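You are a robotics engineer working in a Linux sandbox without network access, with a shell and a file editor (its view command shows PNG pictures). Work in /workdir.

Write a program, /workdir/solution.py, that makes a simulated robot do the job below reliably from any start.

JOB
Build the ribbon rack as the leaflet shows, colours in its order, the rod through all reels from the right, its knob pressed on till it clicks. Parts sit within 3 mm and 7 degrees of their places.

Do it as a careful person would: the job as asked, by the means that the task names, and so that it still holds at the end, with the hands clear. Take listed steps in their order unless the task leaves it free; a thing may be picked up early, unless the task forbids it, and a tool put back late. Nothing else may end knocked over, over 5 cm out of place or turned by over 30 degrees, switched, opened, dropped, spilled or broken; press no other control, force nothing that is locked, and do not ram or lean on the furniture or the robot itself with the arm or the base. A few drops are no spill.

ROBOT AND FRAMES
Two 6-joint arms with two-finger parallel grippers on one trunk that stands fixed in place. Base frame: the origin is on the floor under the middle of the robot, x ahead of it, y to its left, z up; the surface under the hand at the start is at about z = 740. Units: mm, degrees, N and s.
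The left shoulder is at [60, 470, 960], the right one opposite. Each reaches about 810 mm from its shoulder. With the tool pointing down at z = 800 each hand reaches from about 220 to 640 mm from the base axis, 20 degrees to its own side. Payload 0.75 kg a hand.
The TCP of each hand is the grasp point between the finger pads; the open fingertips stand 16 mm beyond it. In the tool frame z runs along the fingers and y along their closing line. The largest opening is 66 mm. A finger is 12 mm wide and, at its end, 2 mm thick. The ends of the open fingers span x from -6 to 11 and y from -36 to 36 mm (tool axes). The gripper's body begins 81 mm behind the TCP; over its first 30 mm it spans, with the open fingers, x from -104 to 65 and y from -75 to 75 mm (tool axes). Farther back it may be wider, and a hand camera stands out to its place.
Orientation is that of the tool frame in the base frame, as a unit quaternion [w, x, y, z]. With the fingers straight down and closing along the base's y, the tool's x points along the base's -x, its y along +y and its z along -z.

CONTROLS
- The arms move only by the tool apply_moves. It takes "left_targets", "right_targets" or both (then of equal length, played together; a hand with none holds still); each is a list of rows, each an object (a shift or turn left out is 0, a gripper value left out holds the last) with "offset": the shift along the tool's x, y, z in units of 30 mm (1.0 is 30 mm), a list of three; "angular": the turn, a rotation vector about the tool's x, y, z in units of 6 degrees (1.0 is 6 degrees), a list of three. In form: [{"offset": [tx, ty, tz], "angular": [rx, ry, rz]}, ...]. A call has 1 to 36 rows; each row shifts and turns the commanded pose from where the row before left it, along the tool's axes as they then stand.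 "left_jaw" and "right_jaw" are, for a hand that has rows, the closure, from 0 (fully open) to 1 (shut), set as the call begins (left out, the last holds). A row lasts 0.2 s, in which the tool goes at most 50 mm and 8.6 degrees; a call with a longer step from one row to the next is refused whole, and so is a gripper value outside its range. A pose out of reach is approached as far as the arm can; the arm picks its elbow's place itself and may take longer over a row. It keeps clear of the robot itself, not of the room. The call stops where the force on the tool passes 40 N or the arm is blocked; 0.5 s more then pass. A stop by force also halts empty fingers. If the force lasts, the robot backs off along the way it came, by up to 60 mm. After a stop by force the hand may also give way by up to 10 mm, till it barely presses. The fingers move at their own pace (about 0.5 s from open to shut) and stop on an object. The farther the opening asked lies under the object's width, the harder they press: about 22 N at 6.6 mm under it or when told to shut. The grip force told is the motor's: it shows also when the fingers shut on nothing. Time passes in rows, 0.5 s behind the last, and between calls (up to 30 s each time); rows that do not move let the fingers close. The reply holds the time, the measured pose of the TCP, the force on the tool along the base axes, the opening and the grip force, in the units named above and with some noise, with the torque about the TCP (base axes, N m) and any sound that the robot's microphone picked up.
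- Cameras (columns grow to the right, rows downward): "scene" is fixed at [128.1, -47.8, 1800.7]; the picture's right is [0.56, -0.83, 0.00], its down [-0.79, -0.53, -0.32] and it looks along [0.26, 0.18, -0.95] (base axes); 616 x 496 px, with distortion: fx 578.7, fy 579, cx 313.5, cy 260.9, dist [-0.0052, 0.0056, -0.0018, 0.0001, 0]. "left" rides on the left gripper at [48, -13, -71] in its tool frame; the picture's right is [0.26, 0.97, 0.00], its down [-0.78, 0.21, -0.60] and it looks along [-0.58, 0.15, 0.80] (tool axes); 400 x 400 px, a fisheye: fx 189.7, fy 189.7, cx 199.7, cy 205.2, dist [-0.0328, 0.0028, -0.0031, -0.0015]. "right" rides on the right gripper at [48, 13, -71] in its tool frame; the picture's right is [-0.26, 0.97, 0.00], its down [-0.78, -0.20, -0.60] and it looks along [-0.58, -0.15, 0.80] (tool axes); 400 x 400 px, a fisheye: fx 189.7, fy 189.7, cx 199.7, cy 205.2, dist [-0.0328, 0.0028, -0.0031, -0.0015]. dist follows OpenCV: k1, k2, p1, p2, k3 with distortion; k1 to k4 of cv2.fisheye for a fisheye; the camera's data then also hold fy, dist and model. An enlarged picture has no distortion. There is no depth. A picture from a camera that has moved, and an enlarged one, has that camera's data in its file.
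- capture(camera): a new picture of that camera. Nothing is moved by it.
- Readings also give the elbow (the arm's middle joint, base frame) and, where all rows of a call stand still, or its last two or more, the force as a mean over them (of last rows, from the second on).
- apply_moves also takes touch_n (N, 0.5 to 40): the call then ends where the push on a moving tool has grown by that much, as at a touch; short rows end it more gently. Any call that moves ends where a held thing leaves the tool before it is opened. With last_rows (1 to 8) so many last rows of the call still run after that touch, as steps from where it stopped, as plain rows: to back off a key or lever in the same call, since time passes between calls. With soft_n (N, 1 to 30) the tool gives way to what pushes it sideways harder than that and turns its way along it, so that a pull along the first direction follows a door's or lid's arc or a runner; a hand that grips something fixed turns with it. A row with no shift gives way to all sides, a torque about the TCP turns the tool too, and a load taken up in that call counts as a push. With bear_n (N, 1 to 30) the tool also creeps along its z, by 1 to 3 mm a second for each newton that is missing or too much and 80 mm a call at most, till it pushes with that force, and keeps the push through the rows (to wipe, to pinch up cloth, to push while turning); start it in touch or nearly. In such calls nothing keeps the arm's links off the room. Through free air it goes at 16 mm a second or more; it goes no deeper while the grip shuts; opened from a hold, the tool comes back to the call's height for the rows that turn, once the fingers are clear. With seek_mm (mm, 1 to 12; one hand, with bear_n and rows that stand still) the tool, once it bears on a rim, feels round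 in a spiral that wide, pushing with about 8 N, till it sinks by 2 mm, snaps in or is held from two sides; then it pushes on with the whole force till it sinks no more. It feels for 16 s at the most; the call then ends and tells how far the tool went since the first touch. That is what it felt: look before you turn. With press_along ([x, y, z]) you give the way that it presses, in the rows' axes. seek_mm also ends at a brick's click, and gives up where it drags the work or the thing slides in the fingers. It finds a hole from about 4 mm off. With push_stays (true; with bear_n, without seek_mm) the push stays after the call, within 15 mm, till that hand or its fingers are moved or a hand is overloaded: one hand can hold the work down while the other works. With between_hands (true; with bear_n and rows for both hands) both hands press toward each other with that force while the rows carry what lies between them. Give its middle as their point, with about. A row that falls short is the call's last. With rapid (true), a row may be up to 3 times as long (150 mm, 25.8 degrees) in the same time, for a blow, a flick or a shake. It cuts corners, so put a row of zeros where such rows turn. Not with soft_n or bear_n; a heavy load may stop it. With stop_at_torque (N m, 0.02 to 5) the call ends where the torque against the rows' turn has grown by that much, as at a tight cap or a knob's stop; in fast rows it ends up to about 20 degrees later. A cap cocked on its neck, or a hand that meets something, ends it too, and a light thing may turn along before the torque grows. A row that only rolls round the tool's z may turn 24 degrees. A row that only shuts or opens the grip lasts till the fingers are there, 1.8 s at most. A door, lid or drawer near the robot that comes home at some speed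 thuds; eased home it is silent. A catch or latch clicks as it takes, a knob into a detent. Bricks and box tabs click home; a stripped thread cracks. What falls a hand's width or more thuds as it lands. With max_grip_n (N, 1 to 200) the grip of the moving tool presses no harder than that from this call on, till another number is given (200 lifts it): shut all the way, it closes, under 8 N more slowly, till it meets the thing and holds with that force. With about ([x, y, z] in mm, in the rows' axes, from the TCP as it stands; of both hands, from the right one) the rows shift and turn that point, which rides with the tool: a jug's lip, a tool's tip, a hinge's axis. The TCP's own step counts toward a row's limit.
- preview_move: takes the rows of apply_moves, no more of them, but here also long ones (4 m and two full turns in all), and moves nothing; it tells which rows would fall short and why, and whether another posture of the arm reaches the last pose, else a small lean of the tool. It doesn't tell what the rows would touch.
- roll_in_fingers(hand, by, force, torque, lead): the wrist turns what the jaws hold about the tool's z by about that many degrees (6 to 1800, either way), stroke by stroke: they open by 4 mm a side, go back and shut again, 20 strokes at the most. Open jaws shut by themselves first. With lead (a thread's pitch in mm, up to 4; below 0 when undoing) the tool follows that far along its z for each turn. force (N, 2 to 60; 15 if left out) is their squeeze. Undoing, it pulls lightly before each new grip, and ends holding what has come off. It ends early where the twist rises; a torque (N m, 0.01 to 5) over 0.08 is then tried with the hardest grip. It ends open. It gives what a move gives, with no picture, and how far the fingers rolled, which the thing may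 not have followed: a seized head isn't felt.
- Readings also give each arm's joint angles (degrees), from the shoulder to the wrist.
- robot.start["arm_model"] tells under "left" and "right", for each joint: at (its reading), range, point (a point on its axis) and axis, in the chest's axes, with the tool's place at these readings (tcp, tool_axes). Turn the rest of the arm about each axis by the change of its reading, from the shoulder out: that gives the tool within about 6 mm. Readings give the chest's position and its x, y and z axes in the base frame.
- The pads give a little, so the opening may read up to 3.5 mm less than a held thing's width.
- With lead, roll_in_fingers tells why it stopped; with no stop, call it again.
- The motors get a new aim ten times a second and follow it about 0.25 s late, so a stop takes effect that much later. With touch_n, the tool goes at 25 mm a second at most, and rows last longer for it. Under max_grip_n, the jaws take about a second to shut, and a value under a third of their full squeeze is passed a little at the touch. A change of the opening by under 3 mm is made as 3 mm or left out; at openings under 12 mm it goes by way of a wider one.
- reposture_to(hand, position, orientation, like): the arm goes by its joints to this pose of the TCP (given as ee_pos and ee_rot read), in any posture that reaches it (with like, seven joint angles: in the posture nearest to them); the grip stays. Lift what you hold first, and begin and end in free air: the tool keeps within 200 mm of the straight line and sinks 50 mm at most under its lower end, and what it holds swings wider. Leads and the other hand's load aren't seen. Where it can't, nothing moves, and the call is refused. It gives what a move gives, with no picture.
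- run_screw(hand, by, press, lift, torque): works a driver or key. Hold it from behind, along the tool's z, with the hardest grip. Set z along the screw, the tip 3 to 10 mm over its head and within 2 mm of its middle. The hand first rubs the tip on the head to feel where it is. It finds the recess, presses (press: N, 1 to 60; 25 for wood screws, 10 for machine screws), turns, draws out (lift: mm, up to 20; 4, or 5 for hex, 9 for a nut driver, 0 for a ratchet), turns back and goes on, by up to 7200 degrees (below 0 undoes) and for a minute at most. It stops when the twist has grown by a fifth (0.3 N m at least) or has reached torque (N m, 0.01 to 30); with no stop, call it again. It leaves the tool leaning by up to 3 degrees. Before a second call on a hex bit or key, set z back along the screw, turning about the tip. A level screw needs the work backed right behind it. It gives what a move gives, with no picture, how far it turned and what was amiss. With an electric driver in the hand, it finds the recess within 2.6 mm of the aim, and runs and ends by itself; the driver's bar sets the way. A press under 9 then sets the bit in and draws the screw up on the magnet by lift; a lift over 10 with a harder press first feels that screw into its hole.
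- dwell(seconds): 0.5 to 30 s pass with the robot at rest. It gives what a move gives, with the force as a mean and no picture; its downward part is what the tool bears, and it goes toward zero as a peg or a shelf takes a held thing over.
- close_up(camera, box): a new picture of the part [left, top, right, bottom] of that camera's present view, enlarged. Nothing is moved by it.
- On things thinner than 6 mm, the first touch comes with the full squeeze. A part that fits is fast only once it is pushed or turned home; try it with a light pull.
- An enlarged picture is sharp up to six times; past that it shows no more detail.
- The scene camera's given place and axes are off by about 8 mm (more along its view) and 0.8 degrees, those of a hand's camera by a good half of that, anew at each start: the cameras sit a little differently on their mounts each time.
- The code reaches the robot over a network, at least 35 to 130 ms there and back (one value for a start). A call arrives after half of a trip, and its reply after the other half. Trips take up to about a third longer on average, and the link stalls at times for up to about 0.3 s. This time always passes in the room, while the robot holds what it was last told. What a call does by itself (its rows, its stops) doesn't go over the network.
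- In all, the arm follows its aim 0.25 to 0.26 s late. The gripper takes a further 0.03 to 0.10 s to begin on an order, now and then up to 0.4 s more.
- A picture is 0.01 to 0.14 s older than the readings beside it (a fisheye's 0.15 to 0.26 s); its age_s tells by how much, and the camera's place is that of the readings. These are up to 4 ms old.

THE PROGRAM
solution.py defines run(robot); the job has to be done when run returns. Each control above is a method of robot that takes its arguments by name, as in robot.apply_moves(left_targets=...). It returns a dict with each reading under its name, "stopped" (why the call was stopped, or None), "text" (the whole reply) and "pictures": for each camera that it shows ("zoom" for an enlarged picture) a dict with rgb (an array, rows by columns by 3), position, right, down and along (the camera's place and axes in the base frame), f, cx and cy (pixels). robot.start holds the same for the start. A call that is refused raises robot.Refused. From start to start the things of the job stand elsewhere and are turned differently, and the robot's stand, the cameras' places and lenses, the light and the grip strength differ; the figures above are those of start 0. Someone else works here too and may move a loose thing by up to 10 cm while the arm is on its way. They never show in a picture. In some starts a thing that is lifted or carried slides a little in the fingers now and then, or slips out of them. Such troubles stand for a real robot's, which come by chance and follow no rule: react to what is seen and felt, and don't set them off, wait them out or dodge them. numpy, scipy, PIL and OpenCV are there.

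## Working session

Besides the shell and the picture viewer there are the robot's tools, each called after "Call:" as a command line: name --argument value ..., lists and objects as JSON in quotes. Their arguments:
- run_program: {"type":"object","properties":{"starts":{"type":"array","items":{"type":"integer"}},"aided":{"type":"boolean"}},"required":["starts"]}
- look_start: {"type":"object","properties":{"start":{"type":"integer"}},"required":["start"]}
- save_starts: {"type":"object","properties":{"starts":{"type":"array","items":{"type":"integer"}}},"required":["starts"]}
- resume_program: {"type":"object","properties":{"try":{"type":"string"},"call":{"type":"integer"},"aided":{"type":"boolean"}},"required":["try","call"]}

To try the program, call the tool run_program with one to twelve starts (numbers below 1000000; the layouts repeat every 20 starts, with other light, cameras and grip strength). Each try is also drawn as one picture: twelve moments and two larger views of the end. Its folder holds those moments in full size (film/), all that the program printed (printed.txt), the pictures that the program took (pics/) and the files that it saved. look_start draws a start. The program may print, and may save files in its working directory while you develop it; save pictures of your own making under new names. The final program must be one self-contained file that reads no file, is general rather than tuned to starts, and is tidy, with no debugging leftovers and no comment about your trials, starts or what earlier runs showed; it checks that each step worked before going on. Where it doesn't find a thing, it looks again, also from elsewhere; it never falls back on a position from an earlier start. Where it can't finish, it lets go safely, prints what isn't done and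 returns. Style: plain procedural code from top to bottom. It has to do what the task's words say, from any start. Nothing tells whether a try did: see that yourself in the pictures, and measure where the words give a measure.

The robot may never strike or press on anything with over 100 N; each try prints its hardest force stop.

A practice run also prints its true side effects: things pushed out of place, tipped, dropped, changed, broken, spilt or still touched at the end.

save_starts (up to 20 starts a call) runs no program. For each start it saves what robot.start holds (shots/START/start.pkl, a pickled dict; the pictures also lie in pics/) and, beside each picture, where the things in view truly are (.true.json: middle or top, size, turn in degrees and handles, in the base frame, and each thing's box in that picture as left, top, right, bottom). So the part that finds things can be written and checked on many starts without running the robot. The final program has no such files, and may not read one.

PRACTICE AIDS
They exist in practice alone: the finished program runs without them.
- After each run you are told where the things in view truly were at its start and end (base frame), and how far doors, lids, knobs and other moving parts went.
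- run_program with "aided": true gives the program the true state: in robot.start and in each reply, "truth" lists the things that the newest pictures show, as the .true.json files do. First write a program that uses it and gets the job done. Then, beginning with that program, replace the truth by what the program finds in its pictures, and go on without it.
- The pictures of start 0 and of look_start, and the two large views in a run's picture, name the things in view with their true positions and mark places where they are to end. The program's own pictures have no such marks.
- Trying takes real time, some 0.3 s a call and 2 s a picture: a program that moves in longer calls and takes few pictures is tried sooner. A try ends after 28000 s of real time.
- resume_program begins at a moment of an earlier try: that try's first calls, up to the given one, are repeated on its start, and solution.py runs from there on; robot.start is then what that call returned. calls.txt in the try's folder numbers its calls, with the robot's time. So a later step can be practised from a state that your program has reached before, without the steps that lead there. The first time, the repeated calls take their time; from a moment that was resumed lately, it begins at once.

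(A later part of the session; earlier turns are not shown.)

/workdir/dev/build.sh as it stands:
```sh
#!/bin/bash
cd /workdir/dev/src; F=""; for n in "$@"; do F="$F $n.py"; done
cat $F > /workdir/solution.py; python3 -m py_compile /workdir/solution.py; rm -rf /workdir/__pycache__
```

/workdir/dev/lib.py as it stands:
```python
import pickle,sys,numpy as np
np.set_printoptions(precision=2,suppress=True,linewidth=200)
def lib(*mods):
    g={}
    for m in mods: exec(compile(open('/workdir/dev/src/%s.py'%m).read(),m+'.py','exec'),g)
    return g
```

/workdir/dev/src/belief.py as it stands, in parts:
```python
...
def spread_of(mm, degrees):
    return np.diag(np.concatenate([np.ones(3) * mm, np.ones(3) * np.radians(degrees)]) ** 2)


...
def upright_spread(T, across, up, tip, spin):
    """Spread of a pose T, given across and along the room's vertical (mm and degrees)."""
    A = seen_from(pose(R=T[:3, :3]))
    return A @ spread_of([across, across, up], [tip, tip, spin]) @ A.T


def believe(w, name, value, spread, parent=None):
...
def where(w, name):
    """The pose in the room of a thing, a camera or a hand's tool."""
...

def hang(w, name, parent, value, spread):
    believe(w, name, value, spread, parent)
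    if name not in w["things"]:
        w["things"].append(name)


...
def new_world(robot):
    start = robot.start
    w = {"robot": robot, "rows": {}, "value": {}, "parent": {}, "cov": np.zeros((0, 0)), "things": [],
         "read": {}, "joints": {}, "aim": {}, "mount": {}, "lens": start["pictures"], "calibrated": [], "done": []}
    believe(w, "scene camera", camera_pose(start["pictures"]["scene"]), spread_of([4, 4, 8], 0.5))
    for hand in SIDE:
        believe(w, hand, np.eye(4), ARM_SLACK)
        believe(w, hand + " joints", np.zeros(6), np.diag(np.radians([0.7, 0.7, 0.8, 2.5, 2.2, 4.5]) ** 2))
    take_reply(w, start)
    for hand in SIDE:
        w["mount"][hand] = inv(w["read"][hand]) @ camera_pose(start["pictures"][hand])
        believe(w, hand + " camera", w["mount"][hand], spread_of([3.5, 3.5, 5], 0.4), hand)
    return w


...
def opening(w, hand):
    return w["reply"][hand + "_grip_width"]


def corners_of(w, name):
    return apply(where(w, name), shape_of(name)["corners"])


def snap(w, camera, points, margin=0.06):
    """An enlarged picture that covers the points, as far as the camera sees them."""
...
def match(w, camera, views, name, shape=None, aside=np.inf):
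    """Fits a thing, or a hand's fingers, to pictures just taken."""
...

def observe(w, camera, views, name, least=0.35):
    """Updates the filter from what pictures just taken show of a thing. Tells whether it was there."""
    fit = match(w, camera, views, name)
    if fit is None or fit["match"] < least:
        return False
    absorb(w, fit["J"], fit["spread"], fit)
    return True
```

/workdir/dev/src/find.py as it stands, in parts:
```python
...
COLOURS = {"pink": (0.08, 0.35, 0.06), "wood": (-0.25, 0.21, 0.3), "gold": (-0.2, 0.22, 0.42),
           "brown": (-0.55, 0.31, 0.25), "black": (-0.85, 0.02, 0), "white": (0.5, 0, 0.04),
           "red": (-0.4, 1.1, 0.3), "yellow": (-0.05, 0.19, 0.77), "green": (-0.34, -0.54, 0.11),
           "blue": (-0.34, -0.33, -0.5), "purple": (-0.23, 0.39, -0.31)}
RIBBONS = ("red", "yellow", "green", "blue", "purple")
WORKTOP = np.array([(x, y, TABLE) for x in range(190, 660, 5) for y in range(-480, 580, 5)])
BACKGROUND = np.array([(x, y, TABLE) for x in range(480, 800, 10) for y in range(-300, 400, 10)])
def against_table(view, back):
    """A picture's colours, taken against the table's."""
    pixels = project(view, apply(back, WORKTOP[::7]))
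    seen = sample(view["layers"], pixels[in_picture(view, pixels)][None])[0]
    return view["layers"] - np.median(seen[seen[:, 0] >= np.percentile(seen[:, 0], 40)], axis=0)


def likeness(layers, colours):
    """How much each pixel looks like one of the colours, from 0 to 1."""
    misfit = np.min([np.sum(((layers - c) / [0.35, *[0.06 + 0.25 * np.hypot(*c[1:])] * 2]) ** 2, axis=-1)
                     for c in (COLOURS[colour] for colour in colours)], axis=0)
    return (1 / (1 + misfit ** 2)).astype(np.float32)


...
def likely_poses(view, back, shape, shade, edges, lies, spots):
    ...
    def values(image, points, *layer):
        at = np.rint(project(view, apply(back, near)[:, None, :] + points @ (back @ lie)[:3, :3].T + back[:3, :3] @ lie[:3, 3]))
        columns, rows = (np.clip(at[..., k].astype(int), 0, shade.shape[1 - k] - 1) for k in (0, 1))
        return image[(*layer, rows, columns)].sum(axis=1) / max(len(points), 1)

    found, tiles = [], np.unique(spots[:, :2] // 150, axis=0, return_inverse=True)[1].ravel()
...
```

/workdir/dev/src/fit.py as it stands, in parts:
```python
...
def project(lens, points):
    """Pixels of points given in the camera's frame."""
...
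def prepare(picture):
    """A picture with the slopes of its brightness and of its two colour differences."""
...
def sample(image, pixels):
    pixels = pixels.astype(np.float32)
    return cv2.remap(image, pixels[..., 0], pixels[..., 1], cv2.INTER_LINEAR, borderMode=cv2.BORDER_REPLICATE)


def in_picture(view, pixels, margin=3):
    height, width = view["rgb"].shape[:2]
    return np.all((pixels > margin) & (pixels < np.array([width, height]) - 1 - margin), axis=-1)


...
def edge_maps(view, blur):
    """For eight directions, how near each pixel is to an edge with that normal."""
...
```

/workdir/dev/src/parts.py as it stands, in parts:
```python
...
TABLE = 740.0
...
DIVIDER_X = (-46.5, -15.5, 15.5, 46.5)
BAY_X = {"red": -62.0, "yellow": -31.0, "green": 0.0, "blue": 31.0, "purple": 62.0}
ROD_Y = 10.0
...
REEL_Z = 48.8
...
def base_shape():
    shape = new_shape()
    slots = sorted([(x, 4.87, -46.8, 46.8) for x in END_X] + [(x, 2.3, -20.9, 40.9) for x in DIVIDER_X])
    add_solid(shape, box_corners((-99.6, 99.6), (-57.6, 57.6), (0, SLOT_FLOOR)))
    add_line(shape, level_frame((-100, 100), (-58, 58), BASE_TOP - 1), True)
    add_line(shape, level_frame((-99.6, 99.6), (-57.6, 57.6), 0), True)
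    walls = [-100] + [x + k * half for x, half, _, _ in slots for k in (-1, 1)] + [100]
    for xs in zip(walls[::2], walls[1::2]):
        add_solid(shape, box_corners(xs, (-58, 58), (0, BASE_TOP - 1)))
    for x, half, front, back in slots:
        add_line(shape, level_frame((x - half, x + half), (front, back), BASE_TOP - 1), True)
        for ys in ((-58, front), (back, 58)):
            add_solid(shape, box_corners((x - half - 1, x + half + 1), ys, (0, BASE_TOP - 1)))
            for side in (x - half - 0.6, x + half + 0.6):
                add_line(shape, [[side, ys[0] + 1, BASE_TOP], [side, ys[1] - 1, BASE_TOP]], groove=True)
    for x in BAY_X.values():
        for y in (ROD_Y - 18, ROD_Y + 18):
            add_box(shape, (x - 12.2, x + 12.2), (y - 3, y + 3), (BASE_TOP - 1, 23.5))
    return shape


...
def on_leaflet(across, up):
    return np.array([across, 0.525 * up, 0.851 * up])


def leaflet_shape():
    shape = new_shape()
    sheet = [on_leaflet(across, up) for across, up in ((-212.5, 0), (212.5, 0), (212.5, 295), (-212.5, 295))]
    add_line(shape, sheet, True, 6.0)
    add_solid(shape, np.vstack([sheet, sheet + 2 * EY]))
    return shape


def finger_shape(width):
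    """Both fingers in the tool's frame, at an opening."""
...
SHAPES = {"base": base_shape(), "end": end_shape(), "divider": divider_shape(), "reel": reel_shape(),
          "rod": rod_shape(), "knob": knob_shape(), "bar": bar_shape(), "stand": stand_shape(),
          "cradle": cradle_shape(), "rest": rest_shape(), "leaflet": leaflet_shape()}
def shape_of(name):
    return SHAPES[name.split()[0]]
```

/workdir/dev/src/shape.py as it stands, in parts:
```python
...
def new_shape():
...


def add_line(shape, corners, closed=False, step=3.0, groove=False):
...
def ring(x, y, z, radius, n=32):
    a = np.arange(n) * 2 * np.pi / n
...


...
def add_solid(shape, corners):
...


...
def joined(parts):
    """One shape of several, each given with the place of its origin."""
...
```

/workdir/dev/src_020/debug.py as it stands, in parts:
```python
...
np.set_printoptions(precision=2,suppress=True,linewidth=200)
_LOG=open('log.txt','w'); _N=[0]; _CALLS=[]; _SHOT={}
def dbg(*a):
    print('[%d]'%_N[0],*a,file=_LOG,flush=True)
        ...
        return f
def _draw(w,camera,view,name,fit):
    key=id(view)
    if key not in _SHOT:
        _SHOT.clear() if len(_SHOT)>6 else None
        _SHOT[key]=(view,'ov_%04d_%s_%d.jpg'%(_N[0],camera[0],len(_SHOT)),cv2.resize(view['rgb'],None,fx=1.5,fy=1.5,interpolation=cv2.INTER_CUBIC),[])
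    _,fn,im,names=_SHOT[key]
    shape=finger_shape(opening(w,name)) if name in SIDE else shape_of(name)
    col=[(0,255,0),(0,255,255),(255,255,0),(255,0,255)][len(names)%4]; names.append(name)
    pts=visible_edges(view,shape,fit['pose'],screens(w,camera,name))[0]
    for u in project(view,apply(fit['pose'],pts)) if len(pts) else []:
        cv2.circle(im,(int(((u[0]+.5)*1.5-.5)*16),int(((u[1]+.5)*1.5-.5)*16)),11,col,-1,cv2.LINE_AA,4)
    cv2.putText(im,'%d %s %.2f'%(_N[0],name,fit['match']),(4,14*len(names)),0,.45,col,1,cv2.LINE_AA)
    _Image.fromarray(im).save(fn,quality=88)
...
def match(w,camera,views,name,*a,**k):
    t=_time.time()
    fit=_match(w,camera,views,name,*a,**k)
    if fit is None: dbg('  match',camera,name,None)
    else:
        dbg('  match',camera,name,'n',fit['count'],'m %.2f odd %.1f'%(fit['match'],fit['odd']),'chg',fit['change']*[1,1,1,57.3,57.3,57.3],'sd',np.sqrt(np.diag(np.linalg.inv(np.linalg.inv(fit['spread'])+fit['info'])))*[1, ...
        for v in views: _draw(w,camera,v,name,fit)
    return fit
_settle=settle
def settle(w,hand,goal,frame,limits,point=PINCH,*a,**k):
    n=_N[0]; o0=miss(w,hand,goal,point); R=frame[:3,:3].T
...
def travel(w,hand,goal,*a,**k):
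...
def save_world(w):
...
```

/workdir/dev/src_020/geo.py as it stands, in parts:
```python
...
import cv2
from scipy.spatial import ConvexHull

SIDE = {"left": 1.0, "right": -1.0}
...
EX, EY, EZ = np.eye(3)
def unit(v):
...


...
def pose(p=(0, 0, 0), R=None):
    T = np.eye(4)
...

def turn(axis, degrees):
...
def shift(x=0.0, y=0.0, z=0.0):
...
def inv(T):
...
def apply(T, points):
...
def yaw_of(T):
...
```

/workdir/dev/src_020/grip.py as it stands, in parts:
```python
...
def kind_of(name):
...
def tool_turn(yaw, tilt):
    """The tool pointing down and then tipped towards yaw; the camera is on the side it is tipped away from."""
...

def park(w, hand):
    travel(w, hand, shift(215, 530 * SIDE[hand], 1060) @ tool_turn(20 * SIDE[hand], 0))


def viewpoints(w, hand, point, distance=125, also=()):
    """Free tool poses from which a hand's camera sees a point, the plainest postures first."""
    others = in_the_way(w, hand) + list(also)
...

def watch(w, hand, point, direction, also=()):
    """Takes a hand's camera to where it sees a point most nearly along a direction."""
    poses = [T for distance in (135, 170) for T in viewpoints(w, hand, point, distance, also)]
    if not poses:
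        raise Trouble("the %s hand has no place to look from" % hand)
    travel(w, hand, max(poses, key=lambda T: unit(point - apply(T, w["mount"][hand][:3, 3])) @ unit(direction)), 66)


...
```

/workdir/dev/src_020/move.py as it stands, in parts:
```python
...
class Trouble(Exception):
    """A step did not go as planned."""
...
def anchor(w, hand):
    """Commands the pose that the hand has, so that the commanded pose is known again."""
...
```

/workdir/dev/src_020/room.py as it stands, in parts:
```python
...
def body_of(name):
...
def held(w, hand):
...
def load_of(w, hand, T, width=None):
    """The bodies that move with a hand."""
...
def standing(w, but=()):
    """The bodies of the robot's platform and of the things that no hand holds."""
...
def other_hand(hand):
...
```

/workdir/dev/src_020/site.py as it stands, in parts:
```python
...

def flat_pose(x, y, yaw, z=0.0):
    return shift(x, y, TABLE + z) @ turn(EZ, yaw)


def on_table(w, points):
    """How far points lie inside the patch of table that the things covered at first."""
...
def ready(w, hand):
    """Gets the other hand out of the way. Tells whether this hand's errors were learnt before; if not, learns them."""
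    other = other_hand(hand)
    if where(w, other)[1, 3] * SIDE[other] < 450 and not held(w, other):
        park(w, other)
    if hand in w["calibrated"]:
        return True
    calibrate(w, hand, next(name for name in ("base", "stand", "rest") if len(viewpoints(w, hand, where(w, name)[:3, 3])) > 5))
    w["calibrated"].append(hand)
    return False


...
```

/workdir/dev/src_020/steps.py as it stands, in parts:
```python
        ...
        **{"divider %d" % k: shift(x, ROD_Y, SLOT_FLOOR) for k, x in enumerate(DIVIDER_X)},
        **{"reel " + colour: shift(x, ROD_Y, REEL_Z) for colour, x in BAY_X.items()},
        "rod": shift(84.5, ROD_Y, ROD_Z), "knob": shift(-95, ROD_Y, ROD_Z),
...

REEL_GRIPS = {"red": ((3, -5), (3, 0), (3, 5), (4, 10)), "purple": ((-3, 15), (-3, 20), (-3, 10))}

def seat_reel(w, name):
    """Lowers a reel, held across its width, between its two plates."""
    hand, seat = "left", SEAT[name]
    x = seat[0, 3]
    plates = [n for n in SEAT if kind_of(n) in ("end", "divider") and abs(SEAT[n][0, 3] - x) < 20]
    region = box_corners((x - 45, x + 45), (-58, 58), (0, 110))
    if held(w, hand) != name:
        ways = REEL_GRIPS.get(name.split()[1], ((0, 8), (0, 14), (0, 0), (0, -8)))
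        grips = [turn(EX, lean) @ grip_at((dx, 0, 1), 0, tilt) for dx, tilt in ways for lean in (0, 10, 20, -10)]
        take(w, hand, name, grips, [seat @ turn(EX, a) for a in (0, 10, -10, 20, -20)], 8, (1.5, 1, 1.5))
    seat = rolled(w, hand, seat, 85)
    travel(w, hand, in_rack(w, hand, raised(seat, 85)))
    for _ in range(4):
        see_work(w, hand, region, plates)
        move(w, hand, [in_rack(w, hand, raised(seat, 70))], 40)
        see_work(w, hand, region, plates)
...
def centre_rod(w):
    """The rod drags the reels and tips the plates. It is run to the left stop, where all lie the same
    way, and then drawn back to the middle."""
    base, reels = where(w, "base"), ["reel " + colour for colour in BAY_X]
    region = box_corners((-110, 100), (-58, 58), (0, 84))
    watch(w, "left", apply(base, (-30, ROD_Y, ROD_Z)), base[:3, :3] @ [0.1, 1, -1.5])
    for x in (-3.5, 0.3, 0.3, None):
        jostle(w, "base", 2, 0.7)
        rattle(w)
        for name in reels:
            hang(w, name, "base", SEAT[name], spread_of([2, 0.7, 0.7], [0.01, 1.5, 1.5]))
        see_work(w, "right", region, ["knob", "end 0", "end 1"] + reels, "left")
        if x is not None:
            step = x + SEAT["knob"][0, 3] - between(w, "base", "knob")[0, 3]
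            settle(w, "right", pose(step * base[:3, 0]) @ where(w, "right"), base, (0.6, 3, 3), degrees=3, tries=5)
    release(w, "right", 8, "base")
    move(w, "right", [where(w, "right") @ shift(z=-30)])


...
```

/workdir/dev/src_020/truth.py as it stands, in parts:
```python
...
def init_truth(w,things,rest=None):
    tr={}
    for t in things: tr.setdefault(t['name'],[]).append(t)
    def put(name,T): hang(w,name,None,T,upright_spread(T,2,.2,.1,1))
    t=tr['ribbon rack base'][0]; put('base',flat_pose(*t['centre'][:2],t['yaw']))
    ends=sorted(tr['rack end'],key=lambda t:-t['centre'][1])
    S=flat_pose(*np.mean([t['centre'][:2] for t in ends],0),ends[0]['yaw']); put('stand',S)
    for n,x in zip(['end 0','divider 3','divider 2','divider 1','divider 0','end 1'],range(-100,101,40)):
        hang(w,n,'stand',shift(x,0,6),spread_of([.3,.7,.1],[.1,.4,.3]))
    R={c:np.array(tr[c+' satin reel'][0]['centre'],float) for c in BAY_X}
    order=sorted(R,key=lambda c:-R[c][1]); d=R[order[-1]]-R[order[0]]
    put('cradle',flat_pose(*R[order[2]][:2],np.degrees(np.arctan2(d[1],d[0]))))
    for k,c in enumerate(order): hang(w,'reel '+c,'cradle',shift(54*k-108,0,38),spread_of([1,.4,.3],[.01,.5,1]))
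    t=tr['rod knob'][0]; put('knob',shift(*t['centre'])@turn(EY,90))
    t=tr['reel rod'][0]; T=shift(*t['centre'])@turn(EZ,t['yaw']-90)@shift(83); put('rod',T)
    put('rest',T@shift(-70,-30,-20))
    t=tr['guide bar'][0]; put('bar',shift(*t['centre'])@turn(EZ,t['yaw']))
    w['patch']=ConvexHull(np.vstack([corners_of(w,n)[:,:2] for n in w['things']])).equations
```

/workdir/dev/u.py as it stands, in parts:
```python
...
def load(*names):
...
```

View /workdir/dev/v.png

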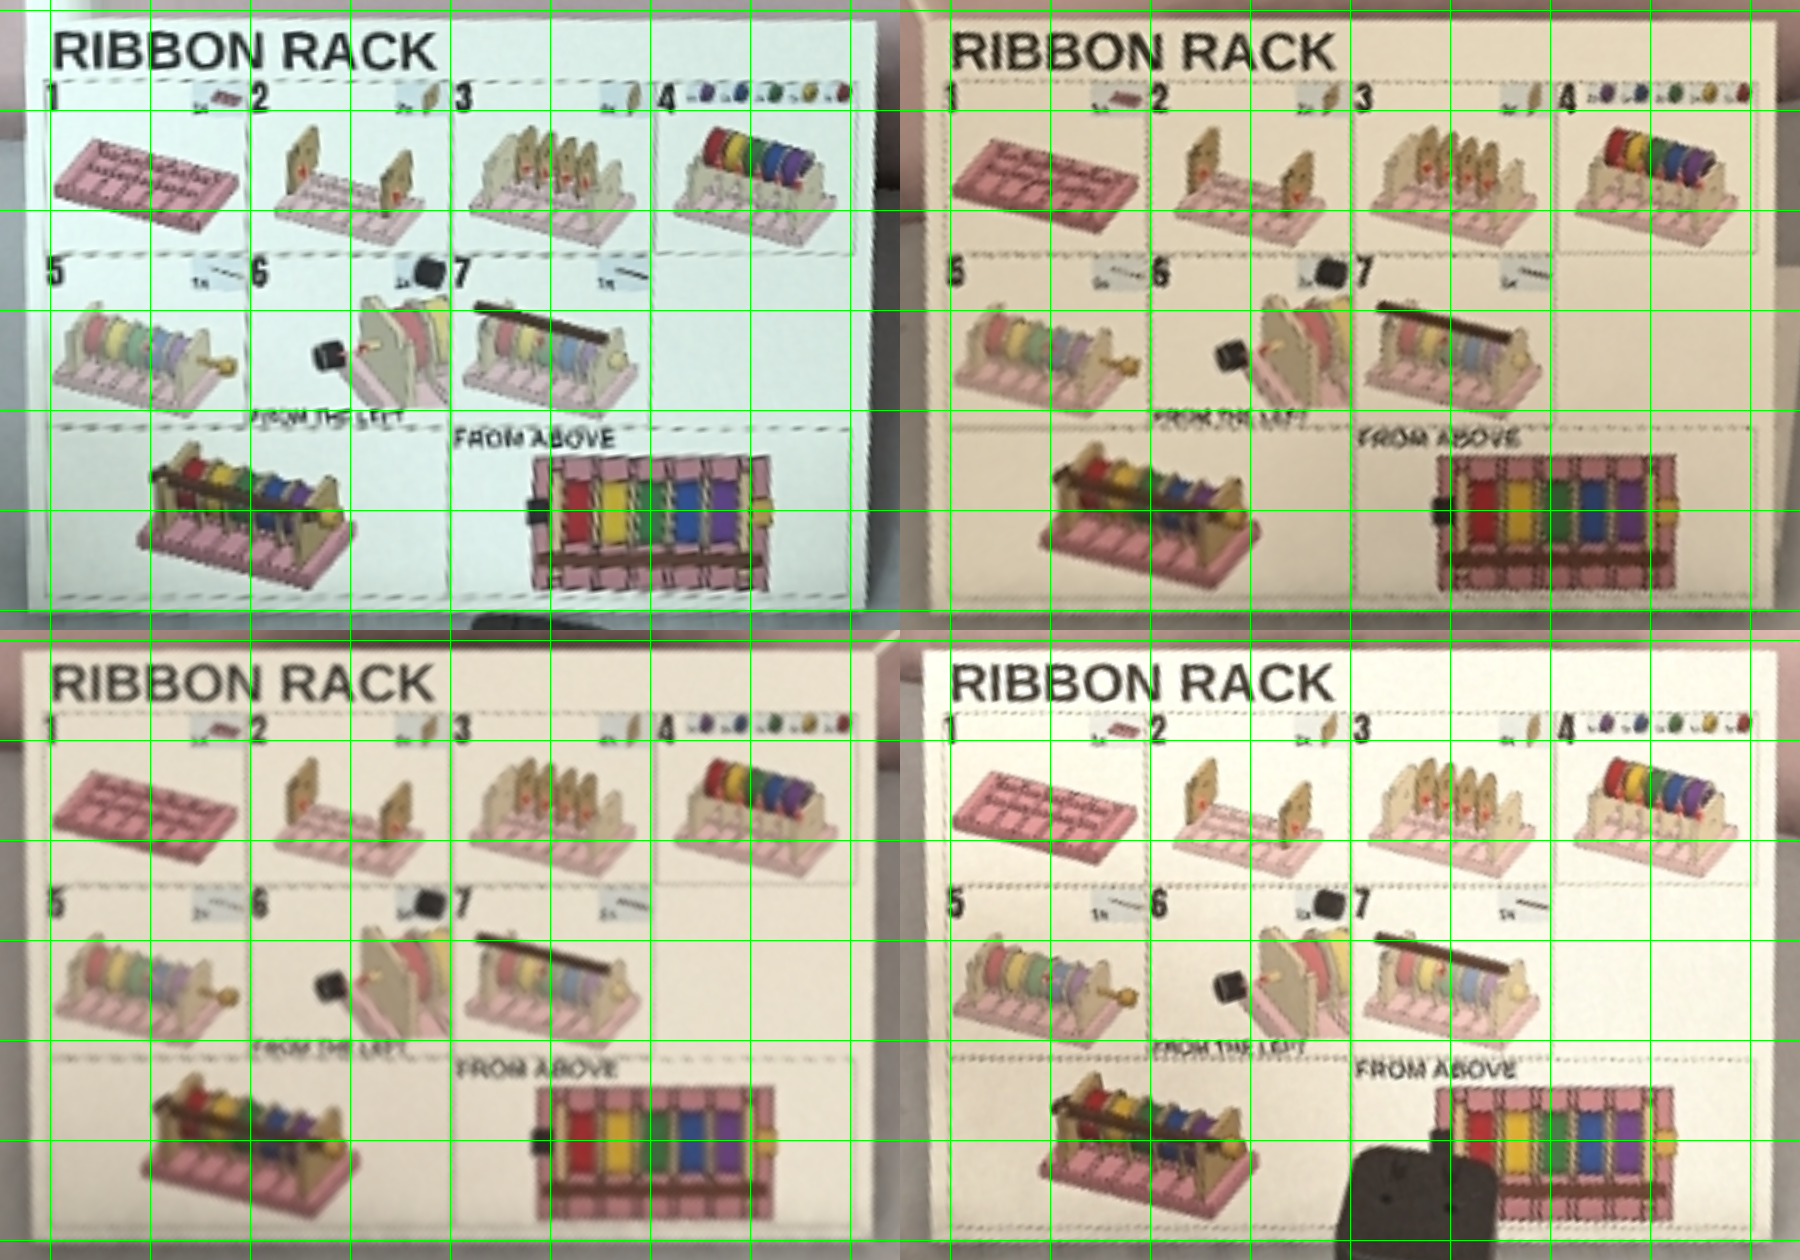

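```bash
cd /workdir/dev; cat > t_leaf2.py <<'E'
from lib import *
g=lib('geo','shape','parts','fit','belief','room','move','grip','site','find'); globals().update(g)
class R: pass
P={0:(610,20,-96),2:(640,40,-84),3:(670,-40,-80),4:(700,30,-104),6:(640,-100,-84),12:(710,-20,-88),10:(650,160,-100),18:(710,-50,-88),13:(570,60,-80),16:(640,-70,-84),17:(610,-90,-88),11:(630,-50,-96),19:(600,120,-96)}
for W,L,a,z in ((212.5,295,31.7,0),(210,297,30,0),(210,297,30,3),(215,300,30,0),(215,300,30,3)):
    sh=new_shape(); s,c=np.sin(np.radians(a)),np.cos(np.radians(a))
    sheet=[np.array([u,s*v,c*v+z]) for u,v in((-W,0),(W,0),(W,L),(-W,L))]; add_line(sh,sheet,True,6.); add_solid(sh,np.vstack([sheet,sheet+2*EY]))
    o=[]
    for n,p in P.items():
        r=R(); r.start=pickle.load(open(f'../shots/{n}/start.pkl','rb')); w=new_world(r)
        view=prepare(r.start['pictures']['scene']); T=flat_pose(*p)
        hang(w,'leaflet',None,T,upright_spread(T,15,15,2,4))
        f=match(w,'scene',[view],'leaflet',sh); o.append([f['match'],*(f['change']*[1,1,1,57,57,57])])
    print(W,L,a,z,np.mean(o,0),np.std(o,0))
E
python3 t_leaf2.py
```

```text
212.5 295 31.7 0 [ 0.81  1.63 -6.98  7.46 -1.16 -0.09  0.99] [0.05 5.38 5.73 9.55 0.74 0.98 1.41]
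210 297 30 0 [ 0.84  2.07 -8.92 11.56 -1.22  0.06  1.09] [0.05 6.12 5.49 9.3  0.51 0.53 1.43]
210 297 30 3 [ 0.84  2.09 -9.    8.58 -1.22  0.07  1.09] [0.05 6.16 5.46 9.31 0.51 0.52 1.42]
215 300 30 0 [ 0.82  0.14  0.19 -7.57 -2.35 -0.05  1.03] [0.05 3.26 5.5  9.25 0.65 0.9  1.42]
215 300 30 3 [  0.82   0.15   0.07 -10.56  -2.35  -0.05   1.02] [0.05 3.27 5.48 9.24 0.65 0.89 1.42]
```

```bash
cd /workdir/dev; python3 - <<'E'
def sub(f,a,b,c=1):
    s=open('src/'+f).read(); assert s.count(a)>=1,(f,a); open('src/'+f,'w').write(s.replace(a,b) if c==0 else s.replace(a,b,c))
sub('parts.py','BAY_X = {"red": -62.0, "yellow": -31.0, "green": 0.0, "blue": 31.0, "purple": 62.0}','BAY_X = (-62.0, -31.0, 0.0, 31.0, 62.0)')
sub('parts.py','for x in BAY_X.values():','for x in BAY_X:')
sub('parts.py','0.525 * up, 0.851 * up','0.53 * up, 0.848 * up')
sub('parts.py','(212.5, 295), (-212.5, 295))]\n','(212.5, 298), (-212.5, 298))]\n')
sub('steps.py','''**{"reel " + colour: shift(x, ROD_Y, REEL_Z) for colour, x in BAY_X.items()},''','''**{name: shift(x, ROD_Y, REEL_Z) for name, x in zip(REELS, BAY_X)},''')
sub('steps.py','REEL_GRIPS = {"red": ((3, -5), (3, 0), (3, 5), (4, 10)), "purple":','REEL_GRIPS = {"reel 0": ((3, -5), (3, 0), (3, 5), (4, 10)), "reel 4":')
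sub('steps.py','REEL_GRIPS.get(name.split()[1],','REEL_GRIPS.get(name,')
sub('steps.py','base, reels = where(w, "base"), ["reel " + colour for colour in BAY_X]','base, reels = where(w, "base"), REELS')
sub('parts.py','PINCH = ','REELS = ["reel %d" % k for k in range(5)]\nPINCH = ')
sub('truth.py','for c in BAY_X}','for c in RIBBONS}')
sub('truth.py',"hang(w,'reel '+c,","hang(w,'reel %d'%RIBBONS.index(c),")
sub('truth.py',"    w['patch']=","    w['colour']=dict(zip(REELS,RIBBONS))\n    w['patch']=")
sub('grip.py','''def watch(w, hand, point, direction, also=()):
    """Takes a hand's camera to where it sees a point most nearly along a direction."""
    poses = [T for distance in (135, 170) for T in''','''def watch(w, hand, point, direction, also=(), distances=(135, 170)):
    """Takes a hand's camera to where it sees a point most nearly along a direction."""
    poses = [T for distance in distances for T in''')
sub('grip.py','''def park(w, hand):
    travel(w, hand, shift(215, 530 * SIDE[hand], 1060) @ tool_turn(20 * SIDE[hand], 0))
''','''def park(w, hand):
    """Takes a hand out of the way, unless it holds something."""
    goal = shift(215, 530 * SIDE[hand], 1060) @ tool_turn(20 * SIDE[hand], 0)
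    if not held(w, hand) and np.linalg.norm((where(w, hand) - goal)[:3, 3]) > 60:
        travel(w, hand, goal, 66)
''')
sub('site.py','''    other = other_hand(hand)
    if where(w, other)[1, 3] * SIDE[other] < 450 and not held(w, other):
        park(w, other)
''','''    park(w, other_hand(hand))
''')
sub('site.py','''def flat_pose(x, y, yaw, z=0.0):
    return shift(x, y, TABLE + z) @ turn(EZ, yaw)


''','''def flat_pose(x, y, yaw):
    return shift(x, y, TABLE) @ turn(EZ, yaw)


''')
sub('belief.py','''def hang(w, name, parent, value, spread):
    believe(w, name, value, spread, parent)
    if name not in w["things"]:
        w["things"].append(name)
''','''def forget(w, name):
    w["things"] = [other for other in w["things"] if other != name]


def hang(w, name, parent, value, spread):
    believe(w, name, value, spread, parent)
    w["things"] = [other for other in w["things"] if other != name] + [name]
''')
sub('belief.py','"calibrated": [], "done": []}','"calibrated": [], "colour": {}}')
E
cat >> src/find.py <<'E'


def uncovered(w, camera, view, but):
    """Which pixels show nothing that is known already."""
    back, clear = inv(where(w, camera + " camera")), np.ones(view["light"].shape, np.float32)
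    for body, T in standing(w, but) + [part for hand in SIDE for part in load_of(w, hand, where(w, hand))]:
        seen = apply(back @ T, body["skin"])
        seen = seen[seen[:, 2] > 0.3 * np.linalg.norm(seen, axis=1)]
        if len(seen) > 2:
            cv2.fillConvexPoly(clear, cv2.convexHull(project(view, seen).astype(np.int32)), 0)
    return clear


def best_fit(w, camera, view, name, parent, options, shape=None, aside=np.inf, least=0.35):
    """Tries a thing in several poses, each with its spread, and keeps the one that the picture shows."""
    fits = []
    for T, spread in options:
        hang(w, name, parent, T, spread)
        fit = match(w, camera, [view], name, shape, aside)
        fits.append(fit["match"] if fit else 0)
    hang(w, name, parent, *options[int(np.argmax(fits))])
    return max(fits) >= least and observe(w, camera, [view], name, least, shape, aside)


def sight(w, camera, name, shape, colours, lies):
    """Seeks a thing in a wide picture and checks the likeliest places in enlarged ones.
    The lies are listed by what the thing may lie on. Returns the picture that showed it."""
    ground = BACKGROUND if name == "leaflet" else WORKTOP
    view = snap(w, camera, np.vstack([WORKTOP, ground + 250 * EZ * (name == "leaflet")]), 0)
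    back = inv(where(w, camera + " camera"))
    shade, options = cv2.GaussianBlur(likeness(against_table(view, back), colours), (0, 0), 1), []
    for support, poses in lies.items():
        if support is None or support in w["things"]:
            clear = uncovered(w, camera, view, (support,))
            pixels = project(view, apply(back, ground + apply(poses[0], shape["corners"])[:, 2].mean() * EZ))
            likely = in_picture(view, pixels) & (sample(cv2.blur(shade * clear, (7, 7)), pixels[None])[0] > 0.2)
            if support:
                body = body_of(support)
                likely &= np.all(np.abs(apply(inv(where(w, support)), ground) - body["centre"])[:, :2] < body["half"][:2], axis=1)
            options += likely_poses(view, back, shape, shade * clear, edge_maps(view, 5) * clear, poses, ground[likely])
    options = [T for score, T in sorted(options, key=lambda option: -option[0]) if score > 0.18]
    for _ in range(3):
        if options:
            here = [np.linalg.norm((T - options[0])[:3, 3]) < 45 for T in options]
            tries = [T for T, near in zip(options, here) if near][:3]
            options = [T for T, near in zip(options, here) if not near]
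            tries += [T @ turn(T[2, :3], 180) for T in tries] * (name != "leaflet")
            zoom = snap(w, camera, apply(tries[0], shape["corners"]), 0.02 if camera == "scene" else 0.1)
            give = 10 if name == "leaflet" else 1
            if best_fit(w, camera, zoom, name, None, [(T, upright_spread(T, 60, 0.3 * give, 0.1 * give, 5)) for T in tries], shape, 8, 0.45):
                return zoom
            forget(w, name)
    return None


def cameras(w, near):
    """The scene camera, and then the free hands' cameras as they are taken over the table."""
    for hand in SIDE:
        park(w, hand)
    yield "scene"
    points = [np.array([x, y, TABLE]) for x in (290, 440) for y in (-330, -110, 110, 330)]
    for point in [near] + sorted(points, key=lambda point: np.linalg.norm(point - near)):
        hand = "left" if point[1] > -20 or held(w, "right") else "right"
        park(w, other_hand(hand))
        if viewpoints(w, hand, point, 210):
            watch(w, hand, point, [0.2, 0, -1], distances=(210,))
            yield hand


def spun(lies, step, yaws=(-180, 180)):
    return [turn(EZ, yaw) @ lie for lie in lies for yaw in range(*yaws, step)]


PLATES = dict(zip(("end 0", "divider 3", "divider 2", "divider 1", "divider 0", "end 1"), range(-100, 101, 40)))
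ROD_ON_REST = np.array([70, 30, 20])
LOADED = {"stand": [(shape_of(name), np.array([x, 0, 6])) for name, x in PLATES.items()],
          "cradle": [(SHAPES["reel"], np.array([x, 0, 38])) for x in range(-108, 109, 54)],
          "rest": [(SHAPES["rod"], ROD_ON_REST)]}
COLOURS_OF = {"leaflet": ["white"], "base": ["pink"], "stand": ["wood"], "cradle": ["wood", "white", *RIBBONS],
              "rest": ["wood", "gold"], "bar": ["brown"], "knob": ["black"], "rod": ["gold"], "end": ["wood"], "divider": ["wood"]}
LIES = {"leaflet": {None: spun([shift()], 4, (-130, -50))},
        "base": {None: spun([shift()], 6)}, "stand": {None: spun([shift()], 6)},
        "cradle": {None: spun([shift()], 6, (0, 180))}, "rest": {None: spun([shift()], 8)},
        "bar": {None: spun([shift(z=6)], 5, (0, 180)), "rest": spun([shift(z=22)], 5, (0, 180))},
        "knob": {None: [shift(z=10) @ turn(EY, 90)]}}


def find(w, name):
    """Looks for a thing until some camera shows it. Returns that camera and its picture."""
    kind = kind_of(name)
    near = where(w, name)[:3, 3] if name in w["value"] else np.array([370, 0, TABLE])
    shape = joined([(SHAPES[kind], np.zeros(3))] + LOADED.get(kind, []))
    forget(w, name)
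    for camera in cameras(w, near):
        view = sight(w, camera, name, shape, w["colour"].get(name) or COLOURS_OF[kind], LIES[kind])
        if view:
            return camera, view
    raise Trouble("no camera shows the " + name)


def ribbons_at(w, camera, view, patches):
    """The ribbon colour of each of five patches of points in the room."""
    back = inv(where(w, camera + " camera"))
    hues = [sample(view["layers"], project(view, apply(back, patch))[None])[0, :, 1:] for patch in patches]
    fits = np.array([[np.mean(hue @ unit(COLOURS[colour][1:]) > 0.85 * np.linalg.norm(hue, axis=1) + 0.02)
                      for colour in RIBBONS] for hue in hues])
    order = linear_sum_assignment(-fits)[1]
    if fits[np.arange(5), order].min() < 0.2:
        raise Trouble("the ribbons' colours cannot be made out")
    return [RIBBONS[k] for k in order]


def survey(w):
    """Finds all the things, and reads the order of the colours from the leaflet's view from above."""
    camera, view = find(w, "leaflet")
    order = ribbons_at(w, camera, view, [
        apply(where(w, "leaflet"), [on_leaflet(66 + 18.4 * k + dx, up) for dx in (-2, 0, 2) for up in range(40, 62, 3)])
        for k in range(5)])
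    w["colour"] = {name: [colour] for name, colour in zip(REELS, order)}
    find(w, "base")
    camera, view = find(w, "stand")
    spread = spread_of([0.3, 0.7, 0.1], [0.1, 0.4, 0.3])
    for name, x in PLATES.items():
        hang(w, name, "stand", shift(x, 0, 6), spread)
    for name in ("end 0", "end 1"):
        best_fit(w, camera, view, name, "stand", [(w["value"][name] @ turn(EZ, a), spread) for a in (0, 180)])
    camera, view = find(w, "cradle")
    places = [at for _, at in LOADED["cradle"]]
    bands = [apply(where(w, "cradle") @ pose(at), ring(0, 0, 0, 27.5, 48)[6:19]) for at in places]
    for colour, at in zip(ribbons_at(w, camera, view, bands), places):
        hang(w, REELS[order.index(colour)], "cradle", pose(at), spread_of([1.5, 0.4, 0.3], [0.01, 0.5, 1]))
    camera, view = find(w, "rest")
    hang(w, "rod", "rest", pose(ROD_ON_REST), spread_of([3, 3, 0.3], [0.01, 0.2, 2]))
    observe(w, camera, [view], "rod")
    find(w, "bar")
    find(w, "knob")
    w["patch"] = ConvexHull(np.vstack([corners_of(w, name)[:, :2] for name in w["things"] if name != "leaflet"])).equations
E
python3 - <<'E'
def sub(f,a,b,c=1):
    s=open('/workdir/dev/src/'+f).read(); assert s.count(a)>=1,(f,a); open('/workdir/dev/src/'+f,'w').write(s.replace(a,b) if c==0 else s.replace(a,b,c))
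sub('belief.py','''def observe(w, camera, views, name, least=0.35):''','''def observe(w, camera, views, name, least=0.35, shape=None, aside=np.inf):''')
sub('belief.py','''    fit = match(w, camera, views, name)
    if fit is None or''','''    fit = match(w, camera, views, name, shape, aside)
    if fit is None or''')
sub('geo.py','from scipy.spatial','from scipy.optimize import linear_sum_assignment\nfrom scipy.spatial')
sub('debug.py','''def _draw(w,camera,view,name,fit):''','''def _draw(w,camera,view,name,fit,shape=None):''')
sub('debug.py','''    shape=finger_shape(opening(w,name)) if name in SIDE else shape_of(name)''','''    shape=shape or (finger_shape(opening(w,name)) if name in SIDE else shape_of(name))''')
sub('debug.py','''        for v in views: _draw(w,camera,v,name,fit)''','''        if not _QUIET[0]:
            for v in views: _draw(w,camera,v,name,fit,*a[:1])''')
sub('debug.py','_SHOT={}\n','_SHOT={}; _QUIET=[0]\n')
sub('debug.py','_settle=settle\n','''_best_fit=best_fit; _observe=observe
def best_fit(*a,**k):
    _QUIET[0]=1
    try: return _best_fit(*a,**k)
    finally: _QUIET[0]=0
def observe(*a,**k):
    _QUIET[0]=0
    return _observe(*a,**k)
_likely=likely_poses
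def likely_poses(*a):
    t=_time.time(); r=_likely(*a); dbg('  likely',len(a[-1]),[(round(float(s),2),T[:3,3].round().tolist(),round(yaw_of(T))) for s,T in r[:3]],'%.1fs'%(_time.time()-t)); return r
_find=find
def find(w,name,*a,**k):
    dbg('FIND',name); r=_find(w,name,*a,**k); T=where(w,name); dbg('FOUND',name,r[0],T[:3,3].round(1),'yaw %.1f'%yaw_of(T),'up',T[2,:3]); return r
_settle=settle
''')
E
cat > src/x9.py <<'E'


def run(robot):
    w = new_world(robot)
    for hand in SIDE:
        anchor(w, hand)
    try:
        survey(w)
        save_world(w)
        print('ok', _N[0])
    except Trouble as e:
        dbg('TROUBLE', repr(e)); print('TROUBLE', repr(e), _N[0])
E
cat > t_sim.py <<'E'
# offline check: a fake robot that answers close_up from the start picture
from lib import *
import cv2,os
g=lib('geo','shape','parts','fit','belief','room','move','grip','site','find','steps'); os.makedirs('/tmp/sim',exist_ok=True); os.chdir('/tmp/sim')
exec(open('/workdir/dev/src/x9.py').read(),g); exec(open('/workdir/dev/src/debug.py').read(),g)
class R:
    def close_up(s,camera,box):
        p=dict(s.start['pictures'][camera]); l,t,r,b=box; k=min(616/(r-l),496/(b-t))
        p['rgb']=cv2.resize(p['rgb'][t:b,l:r],None,fx=k,fy=k,interpolation=cv2.INTER_CUBIC); p['f']*=k; p['cx']=(p['cx']-l+.5)*k-.5; p['cy']=(p['cy']-t+.5)*k-.5
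        return {'pictures':{'zoom':p}}
g['cameras']=lambda w,near: iter(['scene'])
r=R(); r.start=pickle.load(open(f'/workdir/shots/{sys.argv[1]}/start.pkl','rb')); w=g['new_world'](r)
try: g['survey'](w)
except g['Trouble'] as e: print(e)
print(w['colour']); print({n:w['value'][n][0,3] for n in g['REELS'] if n in w['value']})
E
time python3 t_sim.py 1; cut -c1-170 /tmp/sim/log.txt
```

```text
no camera shows the base
{'reel 0': ['red'], 'reel 1': ['yellow'], 'reel 2': ['green'], 'reel 3': ['blue'], 'reel 4': ['purple']}
{}
[0] FIND leaflet
[0]   likely 777 [(0.22, [600.0, -10.0, 740.0], -98), (0.21, [610.0, -20.0, 740.0], -98), (0.16, [610.0, -10.0, 740.0], -94)] 0.5s
[0]   match scene leaflet n 190 m 0.74 odd 3.5 chg [-25.25 -17.38  15.32   0.99   0.41   1.22] sd [0.52 0.32 0.34 0.14 0.05 0.06] 0.8s
[0]   match scene leaflet n 190 m 0.74 odd 3.8 chg [-33.78 -28.68  15.33   1.     0.41   1.22] sd [0.52 0.32 0.34 0.14 0.05 0.06] 0.1s
[0]   match scene leaflet n 190 m 0.74 odd 3.5 chg [-25.25 -17.38  15.32   0.99   0.41   1.22] sd [0.52 0.32 0.34 0.14 0.05 0.06] 0.1s
[0] FOUND leaflet scene [582.8  17.6 741.4] yaw -96.8 up [-0.01  0.01  1.  ]
[0] FIND base
[0]   likely 1071 [(0.56, [310.0, -20.0, 740.0], -12), (0.55, [315.0, -15.0, 740.0], -12), (0.55, [310.0, -25.0, 740.0], 168)] 2.4s
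[0]   match scene base n 955 m 0.30 odd 10.3 chg [  2.03 -16.01  -4.65   0.17   0.82  -0.92] sd [0.5  1.33 1.07 0.23 0.18 0.18] 0.9s
[0]   match scene base n 955 m 0.30 odd 10.3 chg [ -1.81 -21.95  -4.66   0.16   0.82  -0.92] sd [0.5  1.32 1.06 0.23 0.18 0.18] 0.3s
[0]   match scene base n 957 m 0.39 odd 10.8 chg [-0.93 -3.51 -3.84  0.14 -0.92 -1.  ] sd [0.38 1.02 0.82 0.13 0.14 0.13] 0.1s
[0]   match scene base n 957 m 0.39 odd 10.9 chg [-1.97  1.38 -3.84  0.14 -0.92 -1.  ] sd [0.38 1.02 0.82 0.13 0.14 0.13] 0.1s
[0]   match scene base n 957 m 0.39 odd 10.8 chg [ 1.88  7.32 -3.84  0.14 -0.92 -1.  ] sd [0.38 1.02 0.82 0.13 0.14 0.13] 0.1s
[0]   match scene base n 956 m 0.30 odd 10.1 chg [  1.04 -11.24  -4.75   0.18   0.81  -0.91] sd [0.5  1.32 1.06 0.23 0.18 0.18] 0.1s
[0]   match scene base n 908 m 0.11 odd 2.6 chg [ 20.02 -27.7   -3.04   0.34   0.56   0.54] sd [2.13 0.82 1.62 0.24 0.19 0.25] 0.6s
[0]   match scene base n 916 m 0.10 odd 3.7 chg [19.81 -1.59 -2.75  0.09  0.61  5.57] sd [1.91 0.86 1.51 0.25 0.19 0.26] 0.2s
[0]   match scene base n 916 m 0.10 odd 2.2 chg [20.69 -8.52 -2.75  0.14  0.54 -0.34] sd [1.92 0.85 1.5  0.25 0.19 0.26] 0.3s
[0]   match scene base n 916 m 0.12 odd 2.2 chg [-20.37   3.29  -3.37  -0.02  -0.48  -0.64] sd [1.89 0.81 1.46 0.23 0.18 0.22] 0.2s
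[0]   match scene base n 916 m 0.12 odd 3.8 chg [-21.33   0.72  -4.01   0.08  -0.48   5.29] sd [1.9  0.81 1.47 0.22 0.18 0.21] 0.1s
[0]   match scene base n 916 m 0.12 odd 2.6 chg [-21.88   7.95  -3.79   0.03  -0.49  -0.68] sd [1.91 0.82 1.47 0.22 0.18 0.21] 0.1s
[0]   match scene base n 916 m 0.12 odd 0.3 chg [ 7.8  -2.98  0.65  0.2  -0.02 -0.43] sd [1.89 0.77 1.57 0.23 0.17 0.22] 0.7s
[0]   match scene base n 916 m 0.12 odd 0.3 chg [11.9  -2.22  0.22  0.14 -0.11 -0.45] sd [1.83 0.74 1.53 0.23 0.16 0.23] 0.2s
[0]   match scene base n 916 m 0.09 odd 4.8 chg [ 4.43  4.89 -2.5  -0.14 -0.15 10.24] sd [1.84 0.82 1.59 0.25 0.22 0.28] 0.1s
[0]   match scene base n 916 m 0.10 odd 1.4 chg [ 15.02 -22.81   2.59   0.13  -0.18  -0.57] sd [2.08 0.81 1.71 0.27 0.19 0.25] 0.1s
[0]   match scene base n 916 m 0.09 odd 0.4 chg [ 12.99 -22.15   0.32  -0.13  -0.05  -1.54] sd [2.21 0.92 1.81 0.28 0.19 0.26] 0.1s
[0]   match scene base n 912 m 0.08 odd 6.4 chg [-14.98 -35.91   2.25   0.06   0.04  11.47] sd [1.88 0.73 1.62 0.24 0.22 0.22] 0.1s
real	0m10.526s
user	0m10.271s
sys	0m0.389s
```

```bash
cd /workdir/dev; python3 - <<'E'
def sub(f,a,b,c=1):
    s=open('/workdir/dev/src/'+f).read(); assert s.count(a)>=1,(f,a); open('/workdir/dev/src/'+f,'w').write(s.replace(a,b) if c==0 else s.replace(a,b,c))
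sub('find.py','''        at = np.rint(project(view, apply(back, near)[:, None, :] + points @ (back @ lie)[:3, :3].T + back[:3, :3] @ lie[:3, 3]))
        columns, rows = (np.clip(at[..., k].astype(int), 0, shade.shape[1 - k] - 1) for k in (0, 1))
        return image[(*layer, rows, columns)].sum(axis=1) / max(len(points), 1)
''','''        pixels = project(view, apply(back, near[:, None, :] + apply(lie, points)))
        inside = in_picture(view, pixels, 0)
        columns, rows = np.rint(np.moveaxis(pixels, 2, 0) * inside).astype(int)
        return (image[(*layer, rows, columns)] * inside).sum(axis=1) / np.maximum(inside.sum(axis=1), 0.7 * len(points) + 1)
''')
E
python3 t_sim.py 1 >/dev/null; grep likely /tmp/sim/log.txt; ./build.sh geo shape parts fit belief room move grip site find steps x9 debug
```

```text
[0]   likely 777 [(0.3, [600.0, -10.0, 740.0], -98), (0.3, [610.0, -20.0, 740.0], -98), (0.19, [600.0, -10.0, 740.0], -102)] 0.4s
[0]   likely 1071 [(0.56, [310.0, -20.0, 740.0], -12), (0.55, [315.0, -15.0, 740.0], -12), (0.55, [310.0, -25.0, 740.0], 168)] 1.9s
```

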